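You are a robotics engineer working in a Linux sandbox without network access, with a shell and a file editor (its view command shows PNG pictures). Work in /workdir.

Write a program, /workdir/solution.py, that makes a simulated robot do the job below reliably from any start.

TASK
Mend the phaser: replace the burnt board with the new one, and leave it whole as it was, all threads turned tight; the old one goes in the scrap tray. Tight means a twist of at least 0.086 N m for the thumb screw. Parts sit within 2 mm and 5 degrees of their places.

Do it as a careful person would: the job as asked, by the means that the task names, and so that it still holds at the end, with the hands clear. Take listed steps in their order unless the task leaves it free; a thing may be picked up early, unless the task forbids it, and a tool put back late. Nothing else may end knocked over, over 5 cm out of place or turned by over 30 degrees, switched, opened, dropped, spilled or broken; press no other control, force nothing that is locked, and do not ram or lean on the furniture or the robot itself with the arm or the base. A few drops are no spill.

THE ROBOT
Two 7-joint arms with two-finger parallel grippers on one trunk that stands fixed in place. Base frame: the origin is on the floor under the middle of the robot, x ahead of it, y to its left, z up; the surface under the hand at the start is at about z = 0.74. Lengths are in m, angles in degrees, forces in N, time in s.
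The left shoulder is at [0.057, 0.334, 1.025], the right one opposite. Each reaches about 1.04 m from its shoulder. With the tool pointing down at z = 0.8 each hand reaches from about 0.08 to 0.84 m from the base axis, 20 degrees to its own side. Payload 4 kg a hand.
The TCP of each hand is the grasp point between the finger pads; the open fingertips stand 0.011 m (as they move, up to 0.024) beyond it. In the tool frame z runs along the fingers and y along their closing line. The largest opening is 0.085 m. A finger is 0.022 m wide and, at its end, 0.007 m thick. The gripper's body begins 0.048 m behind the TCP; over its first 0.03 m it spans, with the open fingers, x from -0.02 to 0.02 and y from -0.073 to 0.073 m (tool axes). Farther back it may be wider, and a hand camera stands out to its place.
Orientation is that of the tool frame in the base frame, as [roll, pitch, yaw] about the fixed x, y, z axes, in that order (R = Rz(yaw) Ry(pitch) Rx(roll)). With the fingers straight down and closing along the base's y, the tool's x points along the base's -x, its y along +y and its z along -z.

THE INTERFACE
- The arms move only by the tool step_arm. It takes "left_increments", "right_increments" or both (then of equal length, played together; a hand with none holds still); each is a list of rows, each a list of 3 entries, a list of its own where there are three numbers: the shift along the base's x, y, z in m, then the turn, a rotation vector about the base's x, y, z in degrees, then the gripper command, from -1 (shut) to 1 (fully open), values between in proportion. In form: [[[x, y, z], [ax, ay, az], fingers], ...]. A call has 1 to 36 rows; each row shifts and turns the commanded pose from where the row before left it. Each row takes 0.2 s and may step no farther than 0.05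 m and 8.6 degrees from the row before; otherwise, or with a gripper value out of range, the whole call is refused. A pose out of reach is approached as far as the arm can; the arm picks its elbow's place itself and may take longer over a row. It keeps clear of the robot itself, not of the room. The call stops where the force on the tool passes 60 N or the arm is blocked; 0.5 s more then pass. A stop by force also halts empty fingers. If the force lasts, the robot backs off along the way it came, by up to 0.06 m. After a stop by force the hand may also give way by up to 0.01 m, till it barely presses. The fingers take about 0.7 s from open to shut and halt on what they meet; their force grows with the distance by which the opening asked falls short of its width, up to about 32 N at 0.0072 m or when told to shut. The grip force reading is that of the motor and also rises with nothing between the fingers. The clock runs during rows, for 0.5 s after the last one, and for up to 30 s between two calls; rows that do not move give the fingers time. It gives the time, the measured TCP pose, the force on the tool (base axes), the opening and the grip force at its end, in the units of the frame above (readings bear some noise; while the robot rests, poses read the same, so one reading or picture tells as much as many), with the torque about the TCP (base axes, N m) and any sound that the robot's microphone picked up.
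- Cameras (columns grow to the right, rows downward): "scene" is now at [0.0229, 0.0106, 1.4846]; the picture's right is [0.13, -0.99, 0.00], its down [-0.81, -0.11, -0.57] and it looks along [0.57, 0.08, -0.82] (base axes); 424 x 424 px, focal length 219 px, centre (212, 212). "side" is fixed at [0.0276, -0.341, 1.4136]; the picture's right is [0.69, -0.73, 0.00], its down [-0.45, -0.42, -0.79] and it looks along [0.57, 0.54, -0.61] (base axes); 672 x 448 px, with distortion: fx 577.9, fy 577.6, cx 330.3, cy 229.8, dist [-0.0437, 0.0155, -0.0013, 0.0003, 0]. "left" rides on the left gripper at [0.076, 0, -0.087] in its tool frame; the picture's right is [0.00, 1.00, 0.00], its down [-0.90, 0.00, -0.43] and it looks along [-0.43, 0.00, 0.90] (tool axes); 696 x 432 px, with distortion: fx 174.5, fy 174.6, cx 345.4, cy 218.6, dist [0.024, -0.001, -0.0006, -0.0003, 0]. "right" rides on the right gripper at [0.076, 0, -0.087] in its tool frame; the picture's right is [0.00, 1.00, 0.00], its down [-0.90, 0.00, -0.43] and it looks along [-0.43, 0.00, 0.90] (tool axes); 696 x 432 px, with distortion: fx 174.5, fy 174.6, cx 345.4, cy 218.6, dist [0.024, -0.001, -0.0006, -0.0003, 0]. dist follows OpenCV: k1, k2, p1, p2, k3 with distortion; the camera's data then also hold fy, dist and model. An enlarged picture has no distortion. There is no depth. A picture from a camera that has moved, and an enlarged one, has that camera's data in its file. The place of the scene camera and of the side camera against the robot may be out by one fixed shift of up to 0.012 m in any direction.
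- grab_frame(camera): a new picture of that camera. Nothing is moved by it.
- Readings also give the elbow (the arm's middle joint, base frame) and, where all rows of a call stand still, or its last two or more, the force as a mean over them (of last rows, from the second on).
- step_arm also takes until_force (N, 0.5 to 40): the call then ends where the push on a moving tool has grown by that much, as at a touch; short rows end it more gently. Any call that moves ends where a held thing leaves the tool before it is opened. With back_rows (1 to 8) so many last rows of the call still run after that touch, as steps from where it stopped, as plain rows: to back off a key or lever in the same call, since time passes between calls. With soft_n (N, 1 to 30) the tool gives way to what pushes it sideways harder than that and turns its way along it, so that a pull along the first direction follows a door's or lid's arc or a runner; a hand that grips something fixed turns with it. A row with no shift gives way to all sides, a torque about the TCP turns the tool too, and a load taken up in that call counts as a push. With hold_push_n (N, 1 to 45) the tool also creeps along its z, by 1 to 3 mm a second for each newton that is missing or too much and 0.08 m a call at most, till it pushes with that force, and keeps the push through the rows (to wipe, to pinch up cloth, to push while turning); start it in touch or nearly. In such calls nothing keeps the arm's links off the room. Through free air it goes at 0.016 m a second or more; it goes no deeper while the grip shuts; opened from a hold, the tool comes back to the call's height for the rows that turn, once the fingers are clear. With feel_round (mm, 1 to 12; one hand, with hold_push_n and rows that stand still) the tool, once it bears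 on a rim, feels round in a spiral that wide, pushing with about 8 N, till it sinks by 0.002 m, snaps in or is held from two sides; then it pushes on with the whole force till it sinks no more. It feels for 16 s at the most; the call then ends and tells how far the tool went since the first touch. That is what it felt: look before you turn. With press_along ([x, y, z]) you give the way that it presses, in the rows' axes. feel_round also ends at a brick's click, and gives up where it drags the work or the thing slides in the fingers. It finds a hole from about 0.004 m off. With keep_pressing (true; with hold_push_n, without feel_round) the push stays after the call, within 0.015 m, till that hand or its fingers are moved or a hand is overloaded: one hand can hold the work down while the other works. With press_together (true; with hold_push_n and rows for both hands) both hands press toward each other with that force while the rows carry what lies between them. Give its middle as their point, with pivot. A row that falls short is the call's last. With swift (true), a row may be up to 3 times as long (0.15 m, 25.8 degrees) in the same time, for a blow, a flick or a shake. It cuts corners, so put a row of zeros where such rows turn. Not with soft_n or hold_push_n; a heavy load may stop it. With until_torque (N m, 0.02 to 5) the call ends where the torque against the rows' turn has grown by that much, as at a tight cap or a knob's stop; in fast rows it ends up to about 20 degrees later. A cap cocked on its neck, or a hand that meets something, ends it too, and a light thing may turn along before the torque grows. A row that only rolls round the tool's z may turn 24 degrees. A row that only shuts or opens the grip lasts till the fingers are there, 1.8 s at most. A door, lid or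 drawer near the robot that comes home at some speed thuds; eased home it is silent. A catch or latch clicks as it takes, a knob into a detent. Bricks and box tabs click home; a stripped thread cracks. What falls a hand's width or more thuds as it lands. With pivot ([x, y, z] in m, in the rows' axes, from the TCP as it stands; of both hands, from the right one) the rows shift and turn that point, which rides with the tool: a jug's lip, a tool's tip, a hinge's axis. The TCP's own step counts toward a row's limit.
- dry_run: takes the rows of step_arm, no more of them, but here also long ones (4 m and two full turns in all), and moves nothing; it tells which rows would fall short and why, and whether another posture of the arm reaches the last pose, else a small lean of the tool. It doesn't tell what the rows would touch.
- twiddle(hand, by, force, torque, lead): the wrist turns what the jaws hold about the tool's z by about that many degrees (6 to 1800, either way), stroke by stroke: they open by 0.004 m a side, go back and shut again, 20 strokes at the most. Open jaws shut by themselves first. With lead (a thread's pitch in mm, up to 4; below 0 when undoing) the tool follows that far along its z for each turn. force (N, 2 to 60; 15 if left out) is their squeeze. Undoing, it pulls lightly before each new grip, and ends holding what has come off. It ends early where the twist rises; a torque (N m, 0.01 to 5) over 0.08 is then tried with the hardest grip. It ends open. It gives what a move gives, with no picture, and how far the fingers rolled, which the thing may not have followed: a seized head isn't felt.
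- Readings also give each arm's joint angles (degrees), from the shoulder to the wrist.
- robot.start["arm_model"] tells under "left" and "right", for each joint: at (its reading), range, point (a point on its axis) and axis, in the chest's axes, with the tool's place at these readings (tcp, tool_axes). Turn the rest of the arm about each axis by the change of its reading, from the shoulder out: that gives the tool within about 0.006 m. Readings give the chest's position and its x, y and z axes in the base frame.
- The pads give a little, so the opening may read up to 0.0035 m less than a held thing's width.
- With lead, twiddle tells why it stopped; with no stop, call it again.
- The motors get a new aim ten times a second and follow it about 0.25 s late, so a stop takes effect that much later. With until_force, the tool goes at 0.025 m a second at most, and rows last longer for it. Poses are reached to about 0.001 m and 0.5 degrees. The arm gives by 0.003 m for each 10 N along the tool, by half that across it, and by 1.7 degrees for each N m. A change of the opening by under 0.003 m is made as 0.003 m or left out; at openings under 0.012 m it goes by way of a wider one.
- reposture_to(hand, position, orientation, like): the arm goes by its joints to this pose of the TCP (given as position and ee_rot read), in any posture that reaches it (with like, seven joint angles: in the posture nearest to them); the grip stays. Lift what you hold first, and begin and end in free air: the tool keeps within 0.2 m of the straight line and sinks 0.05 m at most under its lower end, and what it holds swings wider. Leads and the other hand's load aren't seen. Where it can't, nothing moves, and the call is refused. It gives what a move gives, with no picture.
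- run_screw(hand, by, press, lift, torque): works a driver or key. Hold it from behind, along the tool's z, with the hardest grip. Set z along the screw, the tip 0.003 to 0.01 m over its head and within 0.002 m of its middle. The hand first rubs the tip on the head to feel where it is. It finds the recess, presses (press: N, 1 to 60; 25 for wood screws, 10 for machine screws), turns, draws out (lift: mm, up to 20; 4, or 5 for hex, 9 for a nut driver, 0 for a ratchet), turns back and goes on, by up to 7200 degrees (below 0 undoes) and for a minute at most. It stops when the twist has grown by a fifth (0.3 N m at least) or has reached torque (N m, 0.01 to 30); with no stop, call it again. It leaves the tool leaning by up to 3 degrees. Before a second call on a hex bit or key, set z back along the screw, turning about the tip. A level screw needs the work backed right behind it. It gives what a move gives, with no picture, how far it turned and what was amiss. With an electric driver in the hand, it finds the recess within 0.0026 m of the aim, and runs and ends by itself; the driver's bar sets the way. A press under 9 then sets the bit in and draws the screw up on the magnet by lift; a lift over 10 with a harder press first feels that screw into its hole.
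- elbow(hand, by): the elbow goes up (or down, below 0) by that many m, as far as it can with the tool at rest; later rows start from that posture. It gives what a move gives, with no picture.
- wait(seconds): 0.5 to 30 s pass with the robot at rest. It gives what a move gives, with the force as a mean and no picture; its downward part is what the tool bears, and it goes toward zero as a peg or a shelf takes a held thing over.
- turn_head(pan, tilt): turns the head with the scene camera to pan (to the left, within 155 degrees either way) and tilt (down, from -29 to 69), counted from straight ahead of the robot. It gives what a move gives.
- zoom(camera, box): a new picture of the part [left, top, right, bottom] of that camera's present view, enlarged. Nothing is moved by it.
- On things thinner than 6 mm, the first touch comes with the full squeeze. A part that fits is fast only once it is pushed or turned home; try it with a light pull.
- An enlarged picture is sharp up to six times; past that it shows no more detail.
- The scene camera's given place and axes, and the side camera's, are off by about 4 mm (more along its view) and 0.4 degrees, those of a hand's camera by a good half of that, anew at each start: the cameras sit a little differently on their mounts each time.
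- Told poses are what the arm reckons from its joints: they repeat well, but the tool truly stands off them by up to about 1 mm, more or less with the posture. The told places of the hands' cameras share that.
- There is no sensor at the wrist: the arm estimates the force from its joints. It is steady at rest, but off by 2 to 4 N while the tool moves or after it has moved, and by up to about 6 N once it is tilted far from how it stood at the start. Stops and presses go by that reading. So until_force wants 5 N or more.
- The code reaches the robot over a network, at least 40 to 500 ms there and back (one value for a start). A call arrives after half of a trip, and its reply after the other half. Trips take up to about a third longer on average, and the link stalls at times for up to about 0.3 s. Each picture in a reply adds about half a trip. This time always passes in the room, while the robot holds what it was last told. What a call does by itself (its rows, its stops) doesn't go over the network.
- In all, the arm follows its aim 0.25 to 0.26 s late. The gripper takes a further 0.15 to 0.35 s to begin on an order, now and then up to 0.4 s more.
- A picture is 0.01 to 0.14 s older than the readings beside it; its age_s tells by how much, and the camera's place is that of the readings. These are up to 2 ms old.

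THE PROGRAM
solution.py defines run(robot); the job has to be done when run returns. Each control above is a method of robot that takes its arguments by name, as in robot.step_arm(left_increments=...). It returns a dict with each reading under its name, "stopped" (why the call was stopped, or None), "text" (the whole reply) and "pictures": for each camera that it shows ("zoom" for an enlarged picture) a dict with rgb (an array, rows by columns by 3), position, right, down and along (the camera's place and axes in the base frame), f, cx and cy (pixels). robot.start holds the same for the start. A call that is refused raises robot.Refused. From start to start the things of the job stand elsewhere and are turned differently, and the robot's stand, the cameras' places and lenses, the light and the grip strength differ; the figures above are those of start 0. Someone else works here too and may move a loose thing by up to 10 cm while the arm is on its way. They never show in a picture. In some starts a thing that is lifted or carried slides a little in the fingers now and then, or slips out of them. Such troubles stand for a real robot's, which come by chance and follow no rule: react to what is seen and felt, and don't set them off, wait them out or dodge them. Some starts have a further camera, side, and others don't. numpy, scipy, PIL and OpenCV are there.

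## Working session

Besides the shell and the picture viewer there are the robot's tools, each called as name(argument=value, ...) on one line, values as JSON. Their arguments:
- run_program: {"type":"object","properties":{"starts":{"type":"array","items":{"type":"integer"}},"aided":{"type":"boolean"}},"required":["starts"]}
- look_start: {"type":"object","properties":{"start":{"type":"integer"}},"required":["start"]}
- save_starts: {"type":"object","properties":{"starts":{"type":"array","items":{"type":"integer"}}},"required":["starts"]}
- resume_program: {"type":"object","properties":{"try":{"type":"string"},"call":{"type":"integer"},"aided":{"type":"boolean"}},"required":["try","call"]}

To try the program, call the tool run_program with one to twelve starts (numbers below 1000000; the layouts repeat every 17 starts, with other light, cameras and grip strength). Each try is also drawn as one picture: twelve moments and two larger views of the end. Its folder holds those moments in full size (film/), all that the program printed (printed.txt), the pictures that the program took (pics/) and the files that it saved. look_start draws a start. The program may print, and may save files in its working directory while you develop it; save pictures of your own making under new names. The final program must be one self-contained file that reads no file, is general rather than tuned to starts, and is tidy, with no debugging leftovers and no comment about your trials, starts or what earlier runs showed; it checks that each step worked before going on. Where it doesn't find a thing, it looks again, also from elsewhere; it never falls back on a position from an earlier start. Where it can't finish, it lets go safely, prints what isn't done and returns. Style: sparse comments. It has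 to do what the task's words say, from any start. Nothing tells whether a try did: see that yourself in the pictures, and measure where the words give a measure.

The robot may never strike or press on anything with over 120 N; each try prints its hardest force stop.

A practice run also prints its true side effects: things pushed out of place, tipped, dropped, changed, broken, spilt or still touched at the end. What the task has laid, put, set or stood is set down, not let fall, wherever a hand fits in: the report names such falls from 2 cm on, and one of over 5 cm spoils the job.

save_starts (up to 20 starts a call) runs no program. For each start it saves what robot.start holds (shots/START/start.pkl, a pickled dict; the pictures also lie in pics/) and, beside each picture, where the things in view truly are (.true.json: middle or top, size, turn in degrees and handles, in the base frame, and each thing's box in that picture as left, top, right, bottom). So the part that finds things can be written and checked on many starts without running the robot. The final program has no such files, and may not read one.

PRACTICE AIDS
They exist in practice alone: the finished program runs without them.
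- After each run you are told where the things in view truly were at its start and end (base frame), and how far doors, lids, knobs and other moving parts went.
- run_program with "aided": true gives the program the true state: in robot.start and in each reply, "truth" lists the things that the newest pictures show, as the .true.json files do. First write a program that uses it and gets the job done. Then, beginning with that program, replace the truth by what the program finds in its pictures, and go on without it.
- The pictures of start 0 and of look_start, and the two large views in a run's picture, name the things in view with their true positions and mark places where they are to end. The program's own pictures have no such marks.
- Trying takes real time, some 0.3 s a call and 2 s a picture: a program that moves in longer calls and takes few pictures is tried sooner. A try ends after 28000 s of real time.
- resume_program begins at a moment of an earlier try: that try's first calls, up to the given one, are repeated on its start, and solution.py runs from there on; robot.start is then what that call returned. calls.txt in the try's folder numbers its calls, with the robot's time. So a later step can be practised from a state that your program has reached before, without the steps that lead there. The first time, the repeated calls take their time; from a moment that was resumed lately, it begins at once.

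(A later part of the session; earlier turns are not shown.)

```bash
cd /workdir && cat src/b_see.py src/b_things.py
```

```text
class View:
    """One picture with its camera."""

    def __init__(self, picture, shift=(0, 0, 0), tool=None):
        self.rgb = picture['rgb']
        self.position = np.array(picture['position'], float) + shift
        self.axes = np.array([picture['right'], picture['down'], picture['along']], float)
        self.focal = np.array([picture['f'], picture.get('fy', picture['f'])], float)
        self.centre = np.array([picture['cx'], picture['cy']], float)
        self.dist = picture.get('dist')
        self.tool = tool
        self.logs = np.log(cv2.GaussianBlur(self.rgb.astype(np.float32), (0, 0), 0.8) + 12)
        tints = (self.logs - self.logs[..., 1:2])[::4, ::4].reshape(-1, 3)
        greys = tints[np.abs(tints).max(1) < 0.2]
        if len(greys) > 0.05 * len(tints):
            self.logs -= np.median(greys, axis=0)

    def project(self, points):
        local = (np.asarray(points) - self.position) @ self.axes.T
        xy = local[..., :2] / np.maximum(local[..., 2:], 1e-3)
        if self.dist is not None:
            r2 = np.minimum((xy ** 2).sum(-1, keepdims=True), 9)
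            xy = xy * (1 + self.dist[0] * r2 + self.dist[1] * r2 ** 2)
        return xy * self.focal + self.centre

    def sample(self, points):
        """The logarithms of red, green and blue where a grid of points is seen."""
        pixels = (self.project(points) - 0.5).astype(np.float32)
        return cv2.remap(self.logs, pixels, None, cv2.INTER_LINEAR, borderMode=cv2.BORDER_REPLICATE)

    def shows(self, points):
        """Which points lie in the picture and aren't behind the camera's own fingers."""
        pixels = self.project(points)
        seen = ((pixels > 2) & (pixels < np.array(self.rgb.shape[1::-1]) - 2)).all(-1)
        if self.tool:
            position, rot, width = self.tool
            eye, ray = rot.inv().apply(self.position - position), (points - self.position) @ rot.as_matrix()
            for back, low, high in ((0.012, 0.0255, 0.009), (0.014, 0.016, 0.021), (0.021, -0.012, 0.04)):
                for side in (-1, 1):
                    corners = np.array([[-back, side * (width / 2 - 0.001), -0.05], [back, side * (width / 2 + high), low]])
                    first, second = (corners[0] - eye) / (ray + 1e-9), (corners[1] - eye) / (ray + 1e-9)
                    seen &= np.minimum(first, second).max(-1) > np.minimum(np.maximum(first, second).min(-1), 1)
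        return seen

    def box(self, point, half):
        """The part of the picture that shows this much to either side of a point."""
        height, width = self.rgb.shape[:2]
        u, v = self.project(point)
        across = half * self.focal[0] / ((point - self.position) @ self.axes[2])
        across = int(np.clip(across, width / 12, width / 2 - 1))
        tall = int(round(across * height / width))
        u, v = int(np.clip(u, across, width - across)), int(np.clip(v, tall, height - tall))
        return [u - across, v - tall, u + across, v + tall]


Blob = namedtuple('Blob', 'xy long short yaw fill')


class Plan:
    """A view laid flat on a level plane, with its colours sorted."""

    def __init__(self, view, xy, half, z, cell):
        self.cell, self.origin = cell, np.asarray(xy)[:2] - half
        steps = np.arange(int(2 * half / cell) + 1) * cell
        self.grid = np.dstack([*np.meshgrid(self.origin[0] + steps, self.origin[1] + steps), np.full((len(steps),) * 2, z)])
        self.logs, self.seen = view.sample(self.grid), view.shows(self.grid)
        red, green, blue = self.logs.transpose(2, 0, 1)
        self.warm, self.yellow, self.light = red - green, green - blue, self.logs.max(-1)
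        self.red = self.seen & (self.warm > 0.37) & (self.yellow < 0.3 * self.warm)
        self.orange = self.seen & (self.warm > 0.37) & ~self.red
        self.wood = self.seen & (self.warm > 0.1) & (self.warm < 0.37) & (self.yellow > 0.2)
        self.green = self.seen & (self.warm < -0.17) & (self.yellow > 0.12)

    def dark(self, size, by=0.5):
        """Patches narrower than a size that are darker than what lies round them."""
        kernel = np.ones((int(size / self.cell) | 1,) * 2, np.uint8)
        return self.seen & (cv2.morphologyEx(self.light, cv2.MORPH_BLACKHAT, kernel) > by)

    def blobs(self, mask, tidy=0.002):
        size = max(1, int(round(tidy / self.cell))) | 1
        mask = cv2.morphologyEx(mask.astype(np.uint8), cv2.MORPH_OPEN, np.ones((size, size), np.uint8))
        found = []
        for outline in cv2.findContours(mask, cv2.RETR_LIST, cv2.CHAIN_APPROX_SIMPLE)[0]:
            area = -cv2.contourArea(outline, True)
            if area > 3:
                middle, (a, b), angle = cv2.minAreaRect(outline)
                found.append(Blob(self.origin + np.array(middle) * self.cell, (max(a, b) + 1) * self.cell,
                                  (min(a, b) + 1) * self.cell, wrap(angle + 90 * (a > b), 180), area / (a * b)))
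        return found

    def share(self, mask, xy, inner, outer):
        """How much of a ring round a point lies in a mask."""
        distance = np.linalg.norm(self.grid[..., :2] - xy, axis=-1)
        ring = self.seen & (distance >= inner) & (distance <= outer)
        return mask[ring].mean() if ring.any() else 0.0


# An outline is a table of edge points: x, y, z, the outward normal's x and y, and a flag:
# 1 if the edge only shows when it faces the camera, -1 if only when it faces away.
def rectangle(width, length, z, facing=0, corner=0.0015, y=0.0, step=0.002):
    points = []
    for side in (-1, 1):
        points += [[side * width / 2, y + t, z, side, 0, facing] for t in np.arange(corner - length / 2, length / 2 - corner + 1e-6, step)]
        points += [[t, y + side * length / 2, z, 0, side, facing] for t in np.arange(corner - width / 2, width / 2 - corner + 1e-6, step)]
    return np.array(points)


def slab(width, length, thickness, **shape):
    """The silhouette of a flat thing: its far edges at the top, its near ones at the bottom."""
    return np.vstack([rectangle(width, length, 0, -1, **shape), rectangle(width, length, -thickness, 1, **shape)])


def circle(radius, z, count=32):
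    angle = np.arange(count) * 2 * np.pi / count
    return np.array([[radius * c, radius * s, z, c, s, 0] for c, s in zip(np.cos(angle), np.sin(angle))])


def pair(outline, y):
    return [outline + [0, side * y, 0, 0, 0, 0] for side in (-1, 1)]


def placed(outline, pose):
    turn = turned(pose.yaw)
    points = np.c_[outline[:, :2] @ turn.T + pose.xy, outline[:, 2] + pose.z]
    return points, np.c_[outline[:, 3:5] @ turn.T, np.zeros(len(outline))]


def edges(view, outline, pose, span):
    """The usable points of an outline, offsets across it, and the contrast at each offset."""
    points, normals = placed(outline, pose)
    usable = view.shows(points) & (outline[:, 5] * ((view.position - points) * normals).sum(1) >= 0)
    if usable.sum() < 8:
        return None
    points, normals = points[usable], normals[usable]
    step = 0.5 * np.median(np.linalg.norm(points - view.position, axis=1)) / view.focal[0]
    offsets = np.arange(-int(span / step) - 4, int(span / step) + 5) * step
    grid = points[:, None] + offsets[:, None] * normals[:, None]
    along = 3 * step * np.cross(normals, UP)[:, None]
    logs = sum(view.sample(grid + k * along) for k in (-1, 0, 1)) / 3
    return usable, offsets[3:-3], np.linalg.norm(logs[:, 6:] - logs[:, :-6], axis=-1)


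def align(view, outline, pose, span, swing, rise):
    """The pose near a guess at which an outline meets the most contrast, and that contrast."""
    sight = view.position - pose.point()
    found = edges(view, outline, pose, span + (np.radians(swing) + rise / sight[2]) * np.abs(outline[:, :2]).max())
    if found is None:
        return pose, 0.0
    usable, offsets, contrast = found
    contrast = cv2.blur(np.tanh(contrast / 0.4), (3, 1))
    points, normals = placed(outline[usable], pose)
    arms = points - pose.point()
    effects = np.c_[normals[:, :2], np.radians(np.cross(arms, normals)[:, 2]), (arms * normals).sum(1) / sight[2]]
    swings = 2 * int(np.radians(swing) * np.abs(outline[:, :2]).max() / 0.0005) + 3
    ranges = [np.linspace(-limit, limit, count if limit else 1) for limit, count in ((span, 17), (span, 17), (swing, swings), (rise, 9))]
    tries = np.array(np.meshgrid(*ranges)).reshape(4, -1).T
    index = np.clip(np.round((tries @ effects.T - offsets[0]) / (offsets[1] - offsets[0])).astype(int), 0, len(offsets) - 1)
    scores = contrast[np.arange(len(points)), index].sum(1)
    x, y, turn, up = tries[scores.argmax()]
    return Pose(pose.xy + [x, y] + up * sight[:2] / sight[2], pose.z + up, pose.yaw + turn), scores.max()


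def edge_points(view, outline, pose, span):
    """The points of an outline that show an edge close by, the rays to those edges, and how many were usable."""
    found = edges(view, outline, pose, span)
    if found is None:
        return outline[:0], np.zeros((0, 3)), len(outline)
    usable, offsets, contrast = found
    index = (contrast * (1 - 0.5 * (offsets / span) ** 2)).argmax(1).clip(1, len(offsets) - 2)
    before, peak, after = (contrast[np.arange(len(index)), index + k] for k in (-1, 0, 1))
    sharp = (peak > 0.07) & (peak >= before) & (peak >= after)
    offset = offsets[index] + (offsets[1] - offsets[0]) * (after - before) / (2 * np.maximum(2 * peak - before - after, 1e-6))
    points, normals = placed(outline[usable], pose)
    return outline[usable][sharp], (points + offset[:, None] * normals - view.position)[sharp], usable.sum()


def misses(points, rays, eye, pose):
    """How far outside an outline's points the rays pass."""
    spots, normals = placed(points, pose)
    return ((eye + rays * ((spots[:, 2] - eye[2]) / rays[:, 2])[:, None] - spots) * normals).sum(1)


def fit(view, outline, pose, span=0.0024, swing=2.0, rise=0.0):
    """Fit an outline to a view. Gives the pose and the share of the outline that was seen in its place."""
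    pose = align(view, outline, pose, span, swing, rise)[0]
    for window in (0.0012, 0.0007, 0.0005):
        points, rays, count = edge_points(view, outline, pose, window)
        if len(points) < 8:
            return pose, 0.0

        def varied(v):
            return Pose(pose.xy + v[:2] / 1000, pose.z + bool(rise) * v[2] / 1000, pose.yaw + bool(swing) * v[3])

        result = least_squares(lambda v: np.r_[1000 * misses(points, rays, view.position, varied(v)), 0.05 * v],
                               np.zeros(4), loss='cauchy', f_scale=0.2)
        pose = varied(result.x)
    return pose, (np.abs(result.fun[:-4]) < 0.35).sum() / count


def camera_error(views, outline, poses, z):
    """How far a hand's camera sits off its told place, in tool axes, from views of one thing at several rolls."""
    found = [edge_points(view, outline, pose, 0.0006) for view, pose in zip(views, poses)]
    xy, yaw = np.mean([pose.xy for pose in poses], axis=0), poses[0].yaw

    def residuals(v):
        return 1000 * np.concatenate([
            misses(points, rays, view.position + view.tool[1].apply(v[:3] / 1000), Pose(xy + v[3:5] / 1000, z, yaw + turn))
            for view, (points, rays, _), turn in zip(views, found, v[5:])])

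    rough = least_squares(residuals, np.zeros(5 + len(views)))
    return least_squares(residuals, rough.x, loss='cauchy', f_scale=0.2).x[:3] / 1000


# Heights are those of the pedal's rim, the plate's top, a board's top face and a screw head's underside.
RIM = TABLE + 0.0675
PLATE_ON, PLATE_DOWN = RIM + 0.004, TABLE + 0.0062
BOARD_IN, BOARD_DOWN = RIM - 0.019, TABLE + 0.0085
BLOCK_TOP, TRAY_FLOOR = TABLE + 0.018, TABLE + 0.004
SCREW_AT, SOCKETS_AT, PLUG_AT, PARKED_AT = 0.0525, 0.014, 0.022, 0.022
HEAD_TOP, SHANK, THREAD, PITCH = 0.0135, 0.009, 0.0045, 0.0007

PAD = rectangle(0.0337, 0.0435, 0.0085, corner=0.003)
PAD_ENDS = PAD[PAD[:, 3] == 0]
HOLE = circle(0.00255, 0, count=16)
LID = rectangle(0.058, 0.118, 0, corner=0.005, step=0.003)
LOOSE_LID = np.vstack([slab(0.058, 0.118, 0.004, corner=0.005, step=0.003), PAD_ENDS, *pair(HOLE, SCREW_AT)])
CLOSED = np.vstack([LID[np.abs(LID[:, 0]) > 0.013], PAD_ENDS])
CASE = np.vstack([LID, rectangle(0.0529, 0.1129, 0, corner=0.003, step=0.003), *pair(circle(0.0019, 0, count=16), SCREW_AT)])
SOCKETS = np.vstack([rectangle(0.0205, 0.0049, -0.0208, corner=0.0008, y=SOCKETS_AT + PLUG_AT, step=0.001),
                     rectangle(0.0115, 0.0049, -0.0208, corner=0.0008, y=SOCKETS_AT - PLUG_AT, step=0.001)])
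BOARD = rectangle(0.044, 0.058, 0, step=0.0015)
DRILLED = np.vstack([rectangle(0.044, 0.084, 0), rectangle(0.044, 0.084, -0.018, 1), *pair(HOLE, PARKED_AT)])


def spot_plates(plan):
    found = []
    for pad in plan.blobs(plan.dark(0.05) & ~plan.orange, 0.006):
        if 0.034 < pad.long < 0.06 and 0.026 < pad.short < 0.052 and pad.fill > 0.7:
            ends = [min(plan.share(plan.orange, pad.xy + turned(pad.yaw + turn) @ [0, side * 0.038], 0, 0.008)
                        for side in (-1, 1)) for turn in (0, 90)]
            if max(ends) > 0.4:
                found.append(pad._replace(yaw=wrap(pad.yaw + 90 * np.argmax(ends), 180)))
    return found


def spot_pedals(plan):
    """Plates with the wooden jig round them rather than the white of a card."""
    return [pad for pad in spot_plates(plan) if plan.share(plan.wood, pad.xy, 0.04, 0.08) > 0.12
            and plan.share(~plan.wood & (plan.light > np.percentile(plan.light[plan.orange], 90)), pad.xy, 0.07, 0.1) < 0.4]


def spot_blocks(plan):
    return [b for b in plan.blobs(plan.wood, 0.004) if 0.076 < b.long < 0.098 and 0.03 < b.short < 0.068 and b.fill > 0.55]


def spot_trays(plan):
    return [b for b in plan.blobs(plan.red, 0.004) if 0.1 < b.long < 0.16 and 0.06 < b.short < 0.14]


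def spot_new_boards(plan):
    return [cap for cap in plan.blobs(plan.red | plan.orange, 0.004) if 0.012 < cap.short and cap.long < 0.036
            and plan.share(plan.green, cap.xy, 0.013, 0.024) > 0.12]


def spot_burnt_boards(plan):
    return [b for b in plan.blobs(plan.dark(0.075, 0.4), 0.006) if 0.014 < b.short and b.long < 0.08
            and plan.share(plan.orange, b.xy, 0.026, 0.036) < 0.4 and plan.share(plan.green, b.xy, 0, 0.024) < 0.4]


def spot_scrap(plan):
    """Boards with the tray's red all round them."""
    return [b for b in plan.blobs(plan.seen & ~plan.red, 0.004) if 0.05 < b.long < 0.07 and 0.036 < b.short < 0.058
            and plan.share(plan.red, b.xy, 0.03, 0.04) > 0.5]


# grip and top: the heights of the fingertips and of the handle's top over the thing's own; hang: how far it reaches below that
Grasp = namedtuple('Grasp', 'opening width grip top hang radius')
BY_HEAD = Grasp(0.027, 0.0165, 0.002, HEAD_TOP, SHANK, 0.01)
BY_PAD = Grasp(0.06, 0.044, 0.002, 0.009, 0.0065, 0.066)
BY_CAP = Grasp(0.028, 0.018, 0.0035, 0.0155, 0.0085, 0.037)

# down: its height on the table; level: how far above that its spotted part lies; half: how much a close look takes in
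Thing = namedtuple('Thing', 'name outline spot down level half grasp')
PEDAL = Thing('pedal', CLOSED, spot_plates, PLATE_ON, 0.007, 0.08, None)
BLOCK = Thing('screw block', DRILLED, spot_blocks, BLOCK_TOP, -0.004, 0.07, None)
TRAY = Thing('scrap tray', None, spot_trays, TRAY_FLOOR, 0.012, 0.2, None)
SCREW = Thing('thumb screw', None, None, BLOCK_TOP, 0.0, 0.04, BY_HEAD)
PLATE = Thing('back plate', LOOSE_LID, spot_plates, PLATE_DOWN, 0.007, 0.08, BY_PAD)
NEW_BOARD = Thing('new board', BOARD, spot_new_boards, BOARD_DOWN, 0.01, 0.06, BY_CAP)
BURNT_BOARD = Thing('burnt board', BOARD, spot_burnt_boards, BOARD_DOWN, 0.003, 0.06, BY_CAP)
SCRAP = BURNT_BOARD._replace(spot=spot_scrap, down=TRAY_FLOOR + BY_CAP.hang, level=0.0)


def spot(view, thing, guess, within):
    """The rough pose of the thing that lies nearest to a guess, or None."""
    cell = max(0.0006, np.linalg.norm(guess.point() - view.position) / view.focal[0] * 0.7)
    found = thing.spot(Plan(view, guess.xy, within + 0.08, guess.z + thing.level, cell))
    blob = min((b for b in found if apart(b.xy, guess.xy) < within), key=lambda b: apart(b.xy, guess.xy), default=None)
    return blob and Pose(blob.xy, guess.z, guess.yaw + wrap(blob.yaw - guess.yaw, 180))


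def measure(view, thing, guess, rise=0.0):
    """The exact pose of a thing in a close view, or None."""
    rough = spot(view, thing, guess, 0.04)
    if rough is None:
        return None
    if thing.outline is BOARD:
        span = 0.004 if thing is NEW_BOARD else 0.012
        rough = max((align(view, BOARD, rough._replace(yaw=yaw), span, 4, 0) for yaw in range(-90, 90, 9)), key=lambda r: r[1])[0]
    elif thing is BLOCK:
        rough = align(view, DRILLED, rough, 0.009, 4, 0)[0]
    pose, share = fit(view, thing.outline, rough, 0.003, 2, rise)
    return pose if share > (0.35 if thing is PEDAL else 0.5) else None


def long_end(view, board):
    """The board's pose with y toward the long one of its two white plug marks, or None if they can't be told apart."""
    def marked(pose):
        lines = [(side * x, PLUG_AT + y, 0, 1) for side in (-1, 1) for x in (0.008, 0.009, 0.01) for y in (-0.0021, 0.0021)]
        lines += [(side * x, end * PLUG_AT + y, 1, 0) for side in (-1, 1) for x, end in ((0.011, 1), (0.006, -1))
                  for y in (-0.001, 0, 0.001)]
        across = np.array([-0.001, 0.001, -0.0003, 0, 0.0003])
        red = view.sample(np.array([[pose.point(x + t * dx, y + t * dy) for t in across] for x, y, dx, dy in lines]))[..., 0]
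        return np.clip(red[:, 2:].max(1) - red[:, :2].max(1), 0, 0.3).mean()

    flipped = board._replace(yaw=wrap(board.yaw + 180))
    lead = marked(board) - marked(flipped)
    return None if abs(lead) < 0.06 else board if lead > 0 else flipped


def measure_head(view, guess, within=0.004):
    """The pose of an upright screw, known by the flat disc inside its head's knurled ring, or None."""
    plan = Plan(view, guess.xy, within + 0.0084, guess.z + HEAD_TOP, 0.00015)
    slopes = np.gradient(cv2.GaussianBlur(plan.logs, (0, 0), 1), axis=(0, 1))
    rough = np.tanh(np.linalg.norm(np.concatenate(slopes, -1), axis=-1) / 0.04)
    radius = np.hypot(*np.mgrid[-56:57, -56:57]) * plan.cell
    ring, inside, disc = (cv2.filter2D(rough, -1, mask / mask.sum())[56:-56, 56:-56]
                          for mask in (abs(radius - 0.0077) < 0.0004, abs(radius - 0.0067) < 0.0003, radius < 0.007))
    score = ring - 0.7 * inside - 0.5 * disc
    best = np.unravel_index(score.argmax(), score.shape)
    return guess._replace(xy=plan.grid[56:, 56:][best][:2]) if score[best] > 0.42 else None


def measure_near(view, thing, guess):
    """The pose of a thing that should lie within a few millimetres of a guess, or None."""
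    if thing is SCREW:
        return measure_head(view, guess)
    pose, share = fit(view, thing.outline, guess, 0.004, 6)
    return pose if share > 0.35 else None
```

```bash
cd /workdir && ls dev runs | head -150 && cat dev/build.py dev/trace.py dev/ed.py && cat dev/lg.sh && cat dev/dg.py && cat dev/show.py && cat solution.py
```

```text
dev:
SH.pkl
build.py
data1.py
dg.py
ed.py
last.py
lg.sh
lib.py
mk.sh
pr.sh
show.py
t1.py
t2.py
t3.py
t4.py
t5.py
t6.py
t7.py
t8.py
t9.py
tile.py
trace.py
vl.py
x.py
x_ins.py
x_lost.py

runs:
002_start0
003_start0
004_start0
005_start0
006_start0
007_start0
008_start0
009_start0
010_start0
011_start0
012_start0
013_start0
014_start0
015_start0
016_start0
017_start0
018_start1
018_start10
018_start11
018_start12
018_start2
018_start3
018_start4
018_start5
018_start6
018_start7
018_start8
018_start9
019_start1
019_start10
019_start11
019_start13
019_start2
019_start3
019_start4
019_start5
019_start6
019_start7
019_start8
019_start9
020_start0
020_start2
021_start0
021_start1
021_start10
021_start13
021_start3
021_start4
022_start0
022_start1
022_start10
022_start13
022_start3
022_start4
022_start6
022_start9
023_start0
023_start10
023_start6
024_start17
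024_start18
024_start19
024_start20
024_start21
024_start23
024_start26
024_start27
024_start28
024_start29
024_start30
024_start33
025_start18
025_start35
025_start37
025_start38
025_start39
025_start41
025_start42
025_start43
025_start44
025_start47
025_start48
025_start49
026_start38
027_start38
028_start43
029_start43
# build.py [final] | [resume RUN STEP] [stop N] [extra FILE]
import sys,pickle,glob
a=sys.argv[1:]; s=''.join(open(f'/workdir/src/{f}.py').read() for f in ('a_head','b_see','b_things','c_hand','d_job'))
if 'final' not in a:
    s+=open('/workdir/dev/trace.py').read()
    if 'resume' in a:
        i=a.index('resume'); d=glob.glob('/workdir/runs/'+a[i+1]+'*')[0]; r=pickle.load(open(d+'/saved.pkl','rb'))[int(a[i+2])]
        s+='RESUME = %r\n'%r; print('resume',d.split('/')[-1],'call',r['calls'])
    if 'stop' in a: s+='STOP = %s\n'%a[a.index('stop')+1]
    if 'extra' in a: s+=open(a[a.index('extra')+1]).read()
open('/workdir/solution.py','w').write(s); compile(s,'solution.py','exec')


# ---- development tracing
import pickle, functools, traceback, sys
np.set_printoptions(precision=1, suppress=True, linewidth=250)
LOG = open('log.txt', 'w'); DEPTH = [0]; STATE = dict(clock=0, truth=[], n=0, calls=0); PICS = []
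def say(*a):
    print('%5.0f #%d' % (STATE['clock'], STATE['calls']), ' ' * DEPTH[0], *a, file=LOG, flush=True)
def brief(x):
    if isinstance(x, Pose): return '<%.1f %.1f %.1f y%.1f>' % (*x.xy * 1000, x.z * 1000, x.yaw)
    if isinstance(x, Hand): return x.side[0].upper()
    if isinstance(x, Thing): return x.name
    if isinstance(x, View): return 'v%s' % getattr(x, 'n', '?')
    if isinstance(x, (Grasp, Job)): return ''
    if isinstance(x, np.ndarray): return '' if x.ndim > 1 else '[' + ' '.join('%.4f' % v for v in x) + ']'
    if isinstance(x, (tuple, list)): return '(' + ' '.join(brief(v) for v in x[:6]) + ')'
    if isinstance(x, float): return '%.4g' % x
    if callable(x): return getattr(x, '__name__', '')
    return str(x)
def tr():
    return '; '.join('%s %s y%.0f t%.0f' % (t['name'].split()[0], ' '.join('%.0f' % (c * 1000) for c in t['centre']), t['yaw'] + 90, t.get('tilt', 0)) for t in STATE['truth']
        if 'centre' in t and t['name'] in ('back plate', 'new board', 'burnt board', 'thumb screw', 'phaser pedal', 'screw block'))
class Spy:
    def __init__(s, robot): s.r = robot; s.Refused = robot.Refused; s.start = robot.start
    def __getattr__(s, name):
        def call(**k):
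            r = getattr(s.r, name)(**k); STATE['calls'] += 1
            STATE['clock'] = r.get('clock', STATE['clock'])
            if r.get('pictures') and 'truth' in r: STATE['truth'] = r['truth']['things'] if isinstance(r['truth'], dict) else r['truth']
            if name == 'zoom' and STATE['calls'] < 10: say('zoom keys', list(r))
            opts = {a: b for a, b in k.items() if 'increments' not in a}
            if name == 'twiddle' or (name == 'step_arm' and (opts or r.get('stopped') or r.get('heard'))):
                side = k.get('hand') or ('left' if 'left_increments' in k else 'right')
                std = ('clock', 'left_', 'right_', 'chest', 'head pan', 'right joints', 'left joints')
                extra = ' | '.join(l[:60] if 'changed by as much' in l else l[:330] for l in r['text'].split('\n') if not l.startswith(std))
                say('*', side[0], opts, np.array(r[side + '_position']) * 1000 - [0, 0, 24], r[side + '_ee_rot'], 'F', r[side + '_wrist_force'], 'w', r[side + '_width'], extra)
            return r
        return call
def traced(f, name, quiet=False):
    @functools.wraps(f)
    def g(*a, **k):
        if not quiet: say(name, *[brief(x) for x in a])
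        DEPTH[0] += 1
        try: r = f(*a, **k)
        except Lost as e: say('LOST in', name, brief(e.args)); raise
        finally: DEPTH[0] -= 1
        if quiet: say(name, *[brief(x) for x in a], '->', brief(r))
        elif r is not None: say('->', brief(r))
        return r
    return g
for _n, _f in list(vars(Job).items()):
    if callable(_f) and _n not in ('__init__', 'park', 'travel', 'hover', 'nearer', 'steps', 'screw_hand', 'plate_hand', 'board_grips', 'overview', 'patiently', 'release', 'carry'): setattr(Job, _n, traced(_f, _n))
_fit = fit
def fit(view, outline, pose, *a, **k):
    p, q = _fit(view, outline, pose, *a, **k)
    say('fit', brief(view), len(outline), brief(p), 'q%.2f' % q, 'from', brief(pose))
    if hasattr(view, 'n'): PICS[view.n]['fits'].append((outline, tuple(pose), tuple(p), q))
    return p, q
_mh = measure_head
def measure_head(view, guess, *a):
    p = _mh(view, guess, *a); say('head', brief(view), brief(p), 'from', brief(guess))
    if p and hasattr(view, 'n'): PICS[view.n]['fits'].append((circle(0.0074, HEAD_TOP), tuple(guess), tuple(p), 1))
    return p
spot = traced(spot, 'spot', True); camera_error = traced(camera_error, 'camera_error', True)
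def keep(v):
    v.n = len(PICS); cv2.imwrite('v%03d.png' % v.n, v.rgb[:, :, ::-1])
    PICS.append(dict(position=v.position, right=v.axes[0], down=v.axes[1], along=v.axes[2], f=v.focal[0], fy=v.focal[1], cx=v.centre[0], cy=v.centre[1], dist=v.dist,
        tool=v.tool and (v.tool[0], v.tool[1].as_quat(), v.tool[2]), truth=STATE['truth'], fits=[]))
    if STATE['truth']: say('   T v%d' % v.n, tr())
    return v
_look, _over, _settle = Hand.look, Job.overview, Hand.settle
Hand.look = lambda s, *a, **k: keep(_look(s, *a, **k))
Job.overview = lambda s, *a, **k: keep(_over(s, *a, **k))
def settle(s, p):
    _settle(s, p); say('settled', (s.pos - p) * 1000, 'lean', s.lean, 'yaw %.1f' % s.yaw, 'J', [round(x) for x in s.reply[s.side + '_joint angles']])
Hand.settle = settle
_move = Hand.move
def move(s, *a, **k):
    _move(s, *a, **k)
    if k.get('step') == 0.001: say('pressed', s.pos * 1000, 'aim', s.aim * 1000, 'F', s.reply[s.side + '_wrist_force'])
Hand.move = move
SAVED = {}
def snapshot(job):
    return dict(job={k: v for k, v in vars(job).items() if k not in ('robot', 'hands', 'left', 'right')},
        hands=[{k: v for k, v in vars(h).items() if k not in ('robot', 'wide', 'reply')} for h in job.hands])
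def plain(x):
    if isinstance(x, Held): return ('raw', None)
    if isinstance(x, Pose): return ('Pose', [x.xy.tolist(), float(x.z), float(x.yaw)])
    if isinstance(x, Rot): return ('Rot', x.as_quat().tolist())
    if isinstance(x, np.ndarray): return ('arr', x.tolist())
    if isinstance(x, dict): return ('dict', [(k, plain(v)) for k, v in x.items()])
    if isinstance(x, (tuple, list)): return (type(x).__name__ if type(x) in (tuple, list) else 'tuple', [plain(v) for v in x])
    if isinstance(x, (np.floating, np.integer, np.bool_)): return ('raw', x.item())
    return ('raw', x if x is None or isinstance(x, (int, float, str, bool)) else None)
def unplain(p):
    k, v = p
    return {'Pose': lambda: Pose(np.array(v[0]), v[1], v[2]), 'Rot': lambda: Rot.from_quat(v), 'arr': lambda: np.array(v), 'dict': lambda: {a: unplain(b) for a, b in v},
        'tuple': lambda: tuple(map(unplain, v)), 'list': lambda: list(map(unplain, v)), 'raw': lambda: v}[k]()
_steps = Job.steps
RESUME = None; STOP = None
def steps(job):
    S = _steps(job)
    if RESUME:
        st = unplain(RESUME['state']); vars(job).update(st['job']); STATE['calls'] += RESUME['calls']
        for h, d in zip(job.hands, st['hands']): vars(h).update(d)
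    return [(s[0], i, *s) for i, s in enumerate(S) if not (RESUME and i < RESUME['step']) and not (STOP is not None and i >= STOP)]
Job.steps = steps
_pat = Job.patiently
def patiently(job, *a):
    if isinstance(a[0], int):
        SAVED[a[0]] = dict(step=a[0], calls=STATE['calls'], state=plain(snapshot(job))); STATE['step'] = a[0]; say('=== STEP', a[0], a[1]); a = a[2:]
    try: return _pat(job, *a)
    except Exception: say(traceback.format_exc().split('\n')[-2]); raise
Job.patiently = patiently
_run = run
def run(robot):
    try: _run(Spy(robot)); print('ran through at %.0f s' % STATE['clock'])
    except Exception as e:
        say(traceback.format_exc()); print('EXC', repr(e)[:200])
    finally:
        pickle.dump(PICS, open('pics.pkl', 'wb')); pickle.dump(SAVED, open('saved.pkl', 'wb'))
import re
A,S,T,H,J=['/workdir/src/%s.py'%f for f in ('a_head','b_see','b_things','c_hand','d_job')]
def sub(f,a,b,all=False):
    s=open(f).read(); assert a in s,(f,a); assert all or s.count(a)==1,('many',a); open(f,'w').write(s.replace(a,b))
def repl(f,name,new):
    s=open(f).read()
    m=re.search(r'^    def %s\(.*?(?=\n\n    def |\n\n    # |\n\n\n|\n\Z)'%name,s,re.S|re.M) or re.search(r'^def %s\(.*?(?=\n\n\n|\n\Z)'%name,s,re.S|re.M); assert m,name
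    new=new.strip('\n'); open(f,'w').write(s[:m.start()]+new+s[m.end():] if new else s[:m.start()].rstrip('\n')+s[m.end():])
#!/bin/bash
# lg.sh RUN [from-step] : short log
awk -v s="${2:-0}" '/=== STEP/{split($0,a,"STEP "); on=(a[2]+0>=s)} on' /workdir/runs/$1/log.txt | grep -v -E '   T v|spot v|-> True$|^ *[0-9]+ #[0-9]+ +-> (<|v)|(see_head|check_grip|locate|pick_plate|brace|see_case|strokes) ' | sed -e 's/stopped in row [0-9]* ([a-z]* hand): the force on the tool chang.*/STOP/' -e "s/{'until_force': \([0-9]*\)}/uf\1/" -e 's/  */ /g' | cut -c1-${3:-210}
# dg.py RUNPREFIX : digest of a batch
import sys,glob,re
STEPS='look_round|undo_screw|take_plate_off|scrap_burnt_board|fit_new_board|put_plate_on|fit_screw'
for d in sorted(glob.glob('/workdir/runs/%s*'%sys.argv[1]),key=lambda s:(s.split('start')[0],int(s.split('start')[-1]))):
    L=open(d+'/log.txt').read().split('\n'); out=[]; step=-1; n=0; probes=[]; stack=None; tries=0
    for i,l in enumerate(L):
        m=re.search(r'=== STEP (\d+)',l)
        if m: step=int(m.group(1)); n=0
        b=re.sub(r'^ *\d+ #\d+ +','',l)
        if re.match('(%s)\\b'%STEPS,b):
            n+=1
            if n>1: out.append('s%d again'%step)
        if b.startswith('LOST') and not L[i-1].count('LOST'): out.append('s%d %s'%(step,b))
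        if re.match('put_back|retrieve|rescue|bring_nearer|find +(?! |pedal)',b): out.append('s%d %s'%(step,b.split()[0]))
        if re.match('probe|insert|plug_in|pick |check_grip',b): stack=b.split()[0]; tries=0; ind=len(l)-len(b)-l.index('#')-len(l[l.index('#'):].split()[0])
        if b.startswith('settled'): tries+=1
        if stack=='check_grip' and re.match('fit|head',b):
            P=[list(map(float,p.replace('y','').split())) for p in re.findall(r'<([^>]*)>',b)]
            if len(P)==2 and (max(abs(P[0][0]-P[1][0]),abs(P[0][1]-P[1][1]))>1.3 or abs(P[0][3]-P[1][3])>1.5): out.append('s%d slid %s'%(step,[round(a-c,1) for a,c in zip(*P)]))
        if stack and b.startswith('->') and len(l)-len(b)-l.index('#')-len(l[l.index('#'):].split()[0])==ind:
            if stack=='probe': probes.append('%.1f'%(1000*float(b[3:])))
            elif tries>1 or 'False' in b: out.append('s%d %s x%d %s'%(step,stack,tries,b[3:]))
            stack=None
        if re.match(r'(<run_path>\.)?(Stuck|\w+Error|.*Refused)',b): out.append('s%d %s'%(step,l[-70:]))
        if 'crack' in l or 'thud' in l: out.append('s%d %s'%(step,'crack' if 'crack' in l else 'thud'))
    print(d.split('/')[-1],'probes',*probes,'|','; '.join(out))
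# show.py RUN n n n ... : views with their fits
import sys,pickle,glob; sys.path.insert(0,'/workdir/dev')
from tile import *
for f in ('a_head','b_see','b_things'): exec(open(f'/workdir/src/{f}.py').read())
np.set_printoptions(precision=2,suppress=True,linewidth=200)
def rundir(r): return glob.glob('/workdir/runs/'+r)[0] if glob.glob('/workdir/runs/'+r) else glob.glob('/workdir/runs/'+r+'*')[0]
def load(r,n):
    d=rundir(r); p=dict(pickle.load(open(d+'/pics.pkl','rb'))[n]); p['rgb']=cv2.imread(d+'/v%03d.png'%n)[:,:,::-1].copy()
    t=p['tool']; return View(p,(0,0,0),t and (t[0],Rot.from_quat(t[1]),t[2])),p
def draw(v,outline,pose,im=None,col=(0,255,255)):
    im=v.rgb.copy() if im is None else im
    pts,_=placed(outline,pose); ok=v.shows(pts)
    for (u,w),k in zip(v.project(pts)-0.5,ok): cv2.circle(im,(int(u*16),int(w*16)),16,col if k else (255,0,255),-1,cv2.LINE_AA,4)
    return im
def sheet(ims,cols=2,w=640,out='/workdir/m.png'):
    ims=[cv2.resize(i,(w,int(w*i.shape[0]/i.shape[1])),interpolation=cv2.INTER_AREA) for i in ims]; h=max(i.shape[0] for i in ims)
    rows=(len(ims)+cols-1)//cols; S=np.zeros((rows*h,cols*w,3),np.uint8)
    for k,i in enumerate(ims): S[k//cols*h:k//cols*h+i.shape[0],k%cols*w:k%cols*w+w]=i
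    cv2.imwrite(out,S[:,:,::-1])
if __name__=='__main__':
    ims=[]; r=None; cols=2
    for a in sys.argv[1:]:
        if a.startswith('c'): cols=int(a[1:]); continue
        if '_' in a: r=a; continue
        v,p=load(r,int(a)); im=v.rgb.copy()
        for o,g,f,q in p['fits']: draw(v,o,Pose(*f),im)
        cv2.putText(im,'%s v%s'%(r,a),(5,20),0,0.6,(255,255,0),2); ims.append(im)
    sheet(ims,cols,1280//cols)
import cv2, numpy as np
np.set_printoptions(precision=1, suppress=True)
def run(robot):
    ims = []
    def show(r):
        z = robot.zoom(camera='right', box=[200, 150, 490, 330]); ims.append(cv2.resize(z['pictures']['zoom']['rgb'], (426, 264)))
        t = z['truth']['things'] if isinstance(z['truth'], dict) else z['truth']
        print('R', np.array(r['right_position']) * 1000, r['right_wrist_force'], 'L', np.array(r['left_position']) * 1000, r['left_wrist_force'], [l for l in r['text'].split('\n') if 'heard' in l], [(a['centre'], a.get('tilt')) for a in t if a['name'] in ('phaser pedal',)])
    show(robot.step_arm(left_increments=[[[0, 0, -0.004], [0, 0, 0], 0.049 / 0.0425 - 1]] * 5 + [[[0, 0, 0], [0, 0, 0], 0.049 / 0.0425 - 1]]))
    for k in range(5):
        show(robot.step_arm(right_increments=[[[0, 0, 0.002], [0, 0, 0], -1]] * 2))
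    cv2.imwrite('sheet.png', np.vstack([np.hstack(ims[:3]), np.hstack(ims[3:])])[:, :, ::-1])
```

```bash
cd /workdir && cat runs/026_start38/printed.txt | cut -c1-220 | head -40; echo; cat runs/027_start38/printed.txt | cut -c1-220 | head -40; echo; cat runs/028_start43/printed.txt | cut -c1-260; echo; cat runs/029_start43/printed.txt | cut -c1-260; dev/lg.sh 025_start43 4 | head -40
```

```text
[0.6995, -0.0456, 0.8216] [-1.3, -0.8, 5.1] None [([0.702, -0.045, 0.798], -89.0, 1), ([0.701, -0.06, 0.783], -90.0, 0)]
[0.6995, -0.0455, 0.8216] [-3.0, -1.3, 8.9] None [([0.702, -0.045, 0.798], -89.0, 1), ([0.701, -0.06, 0.783], -90.0, 0)]
[0.6995, -0.0454, 0.8215] [-5.1, -2.2, 14.0] None [([0.702, -0.045, 0.798], -90.0, 1), ([0.701, -0.06, 0.783], -90.0, 0)]
[0.6994, -0.0454, 0.8215] [-7.5, -3.3, 19.3] None [([0.702, -0.045, 0.797], -90.0, 1), ([0.701, -0.059, 0.783], -90.0, 0)]
[0.6995, -0.0454, 0.8213] [-9.5, -4.3, 24.2] None [([0.702, -0.045, 0.797], -89.0, 1), ([0.701, -0.059, 0.783], -90.0, 0)]
[0.7005, -0.0452, 0.8185] [-7.3, -3.8, 24.1] None [([0.702, -0.045, 0.797], -89.0, 2), ([0.701, -0.059, 0.783], -90.0, 0)]

 [699.5 -45.6 821.6] [-1.3, -0.8, 5.1] [0.1, -0.02, 0.05] []
[-0.7 -0.4 -3. ] [699.4 -45.6 821.6] [-1.0, -1.1, 7.3] [0.1, -0.05, 0.07] []
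[-1.1 -1.  -6. ] [699.3 -45.6 821.6] [-1.9, -0.5, 11.0] [0.02, -0.04, 0.01] []
[-2.1 -1.2 -9. ] [699.  -45.5 821.3] [-1.5, -0.7, 13.7] [-0.06, -0.06, 0.05] []
[ -2.9  -1.6 -12. ] [698.4 -45.8 815.5] [0.2, 1.3, 12.6] [-0.1, -0.04, 0.14] ['heard: snap']
[ -2.8  -0.9 -15. ] [698.4 -45.9 815.5] [-1.2, -0.1, 14.7] [-0.05, -0.02, 0.16] []
[ -3.4  -1.  -18. ] [698.4 -45.8 815.5] [-2.8, -0.8, 18.6] [-0.07, 0.01, 0.17] []
[ -4.8  -1.4 -18. ] [698.3 -45.8 815.5] [1.4, 0.2, 16.9] [-0.1, -0.07, 0.17] []
[ -4.   -1.2 -21. ] [698.3 -45.8 815.4] [-2.4, -1.1, 21.5] [-0.12, -0.03, 0.17] []
[ -5.2  -1.8 -21. ] [698.2 -45.9 815.4] [0.1, 0.5, 20.5] [-0.11, -0.08, 0.16] []

R [702.2 -96.7 815.8] [0.7, -0.7, 1.0] L [702.5 -50.4 827.7] [-0.5, 0.9, 8.2] [] [([0.7, -0.11, 0.783], 0)]
R [701.5 -96.8 817. ] [0.6, -0.6, -4.3] L [703.7 -50.2 827. ] [1.6, 0.4, 7.5] [] [([0.7, -0.11, 0.787], 5)]
R [701.8 -96.8 822.5] [-1.4, -0.2, -4.1] L [702.5 -50.8 824.8] [2.6, -0.1, 2.9] [] [([0.7, -0.11, 0.789], 6)]
R [701.5 -96.  827.2] [-1.6, 1.0, -3.2] L [702.1 -50.1 823.5] [1.4, 0.3, 2.9] [] [([0.7, -0.109, 0.793], 9)]
R [702.2 -96.  830.5] [-0.6, 1.3, -3.6] L [702.7 -49.7 823.9] [2.2, 0.3, 3.8] [] [([0.7, -0.111, 0.795], 10)]
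R [702.  -96.6 834.4] [-0.3, -1.5, -3.5] L [702.4 -49.8 823.7] [2.3, 1.7, 4.4] [] [([0.7, -0.11, 0.798], 13)]

R [702.  -96.7 815.9] [0.2, -0.8, 0.9] L [706.  -50.4 821.7] [2.6, -0.5, 18.0] [] [([0.7, -0.11, 0.783], 0)]
R [701.4 -96.7 817.2] [-0.3, 0.1, -5.6] L [705.3 -50.5 821.6] [0.6, 0.3, 18.7] [] [([0.7, -0.11, 0.785], 1)]
R [702.2 -96.3 823.1] [-0.5, 0.3, 0.2] L [705.4 -50.7 821.4] [1.2, 0.3, 18.6] ['heard: pop'] [([0.7, -0.11, 0.783], 0)]
R [702.1 -96.4 826.8] [0.4, 0.0, -1.9] L [705.4 -50.7 821.4] [1.1, 0.3, 18.7] [] [([0.7, -0.11, 0.783], 0)]
R [702.5 -96.8 831.1] [0.5, 0.0, -1.6] L [705.4 -50.7 821.4] [1.1, 0.1, 18.8] [] [([0.7, -0.11, 0.783], 0)]
R [702.7 -96.3 835. ] [0.3, -0.1, -1.8] L [705.3 -50.8 821.4] [1.3, 0.3, 18.7] [] [([0.7, -0.11, 0.783], 0)]
 383 #113 === STEP 4 scrapping the burnt board
 383 #113 scrap_burnt_board 
 385 #114 pull_burnt_board R
 387 #116 fit v16 244 <702.3 -110.5 807.5 y0.2> q0.80 from <701.9 -110.9 807.5 y0.0>
 387 #116 fit v16 130 <703.0 -96.5 788.5 y0.2> q0.56 from <702.3 -96.5 788.5 y0.2>
 387 #116 fit v16 130 <703.1 -124.5 788.5 y0.2> q0.35 from <702.4 -124.5 788.5 y0.2>
 387 #116 pick R burnt board <702.3 -96.5 788.5 y0.2> 0.202 [0.0000 -0.0000]
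 394 #119 * r uf8 [702. -96.7 791.5] [-180.0, 0.1, -179.8] F [0.8, 0.0, 1.1] w 0.0277 
 395 #120 settled [-0. 0.1 -0.1] lean [ 0. -0.] yaw 0.2 J [8, 70, -45, 40, 42, 80, 145]
 407 #124 * l uf6 [702.5 -50.5 804.1] [-179.7, -59.8, -90.1] F [0.9, 0.4, 4.3] w 0.0492 STOP
 429 #137 <run_path>.Stuck: the scrap tray can't be made out
 429 #137 withdraw 
 433 #138 * r uf6 [ 750.5 -287.4 781.4] [179.9, 0.1, -179.8] F [1.6, -0.4, -2.2] w 0.0182 STOP
```

```bash
cd /workdir && dev/lg.sh 025_start38 5 | head -60; cat dev/x_lost.py | head -50
```

```text
 439 #145 === STEP 5 fitting the new board
 439 #145 fit_new_board 
 442 #146 see_sockets R
 445 #148 fit v21 244 <700.0 -59.7 807.5 y-0.2> q0.63 from <700.3 -60.0 807.5 y-0.2>
 445 #148 fit v21 74 <699.9 -59.7 807.5 y-0.2> q0.74 from <700.0 -59.7 807.5 y-0.2>
 445 #148 pick_for R new board <700.1 -45.7 788.5 y-0.2>
 448 #150 fit v22 130 <588.7 98.0 748.5 y49.7> q0.82 from <588.8 98.0 748.5 y50.0>
 448 #150 pick R new board <588.7 98.0 748.5 y-130.3> -130.3 [0.0000 -0.0000]
 456 #154 * r uf8 [587.9 97.2 751.3] [-179.7, 0.0, 49.6] F [-0.4, -0.6, 0.8] w 0.0279 
 456 #155 fit v23 130 <589.6 97.9 748.5 y-130.8> q0.57 from <588.7 98.0 748.5 y-130.3>
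 462 #159 settled [ 0.3 0.5 -0.3] lean [ 0. -0.] yaw -130.3 J [54, 71, 50, 45, -48, 78, 30]
 470 #163 fit v24 130 <700.1 -45.7 823.2 y-1.1> q0.59 from <700.0 -45.7 823.2 y-0.2>
 470 #163 plug_in R <700.1 -45.7 788.5 y-0.2>
 474 #165 settled [-0. 0.2 -0.2] lean [0. 0.] yaw 0.6 J [32, 69, 35, 32, -32, 84, 166]
 476 #166 pressed [699.6 -45.4 798.2] aim [699.3 -45.8 795.3] F [-1.6, -1.5, 5.8]
 486 #168 * r uf27 [700.1 -45.3 792.4] [-179.8, 0.4, -179.3] F [-1.6, -0.9, 3.3] w 0.018 STOP
 488 #170 probe R [0.7001 -0.0457 0.8040] 32
 497 #173 * r uf32 [700.4 -45.4 809. ] [179.4, -0.1, -179.2] F [-0.7, -2.3, 3.6] w 0.0 STOP
 498 #174 -> 0.004916
 498 #174 probe R [0.7001 -0.0457 0.8040]
 505 #177 * r uf6 [699.6 -46.4 808.8] [-179.6, -0.5, -179.7] F [1.7, -0.9, 1.2] w 0.0 STOP
 506 #178 -> 0.004712
 506 #178 probe R [0.7001 -0.0457 0.8040] 32
 514 #181 * r uf32 [700.9 -44.6 809. ] [179.8, 0.6, -179.6] F [-0.3, -1.6, 1.7] w 0.0 STOP
 515 #182 -> 0.004913
 515 #182 probe R [0.7001 -0.0457 0.8040]
 522 #185 * r uf6 [698.6 -46.3 808.1] [-179.7, -0.4, -179.6] F [-0.9, 0.1, 1.8] w 0.0 STOP
 523 #186 -> 0.004031
 523 #186 probe R [0.7001 -0.0457 0.8040] 32
 531 #189 * r uf32 [701.2 -45.9 809. ] [179.8, 0.5, -179.6] F [-0.9, -0.4, 1.6] w 0.0 STOP
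 532 #190 -> 0.004926
 532 #190 probe R [0.7001 -0.0457 0.8040]
 539 #193 * r uf6 [698.7 -46.2 808.2] [-179.8, -0.5, -179.6] F [-1.6, 0.8, 0.3] w 0.0 STOP
 540 #194 -> 0.004126
 540 #194 <run_path>.Stuck: the new board doesn't go home
 540 #194 withdraw 
# on a loss: photograph the scene and stop
def patiently(self, step, *a):
    for _ in range(6):
        try:
            if step(*a): return
        except Lost:
            h = [h for h in self.hands if h.opening == 0][0]
            say('LOST at', h.pos * 1000, h.reply['text'][-300:]); p = h.pos.copy()
            self.robot.wait(seconds=2); h.grip(0.085); h.look(); h.move(at(p, 0.93)); h.look(); h.look(at(p, TABLE), 0.2); self.overview(); self.overview(p[:2], 0.2)
            raise Stuck('lost')
    raise Stuck('often')
Job.patiently = patiently
```

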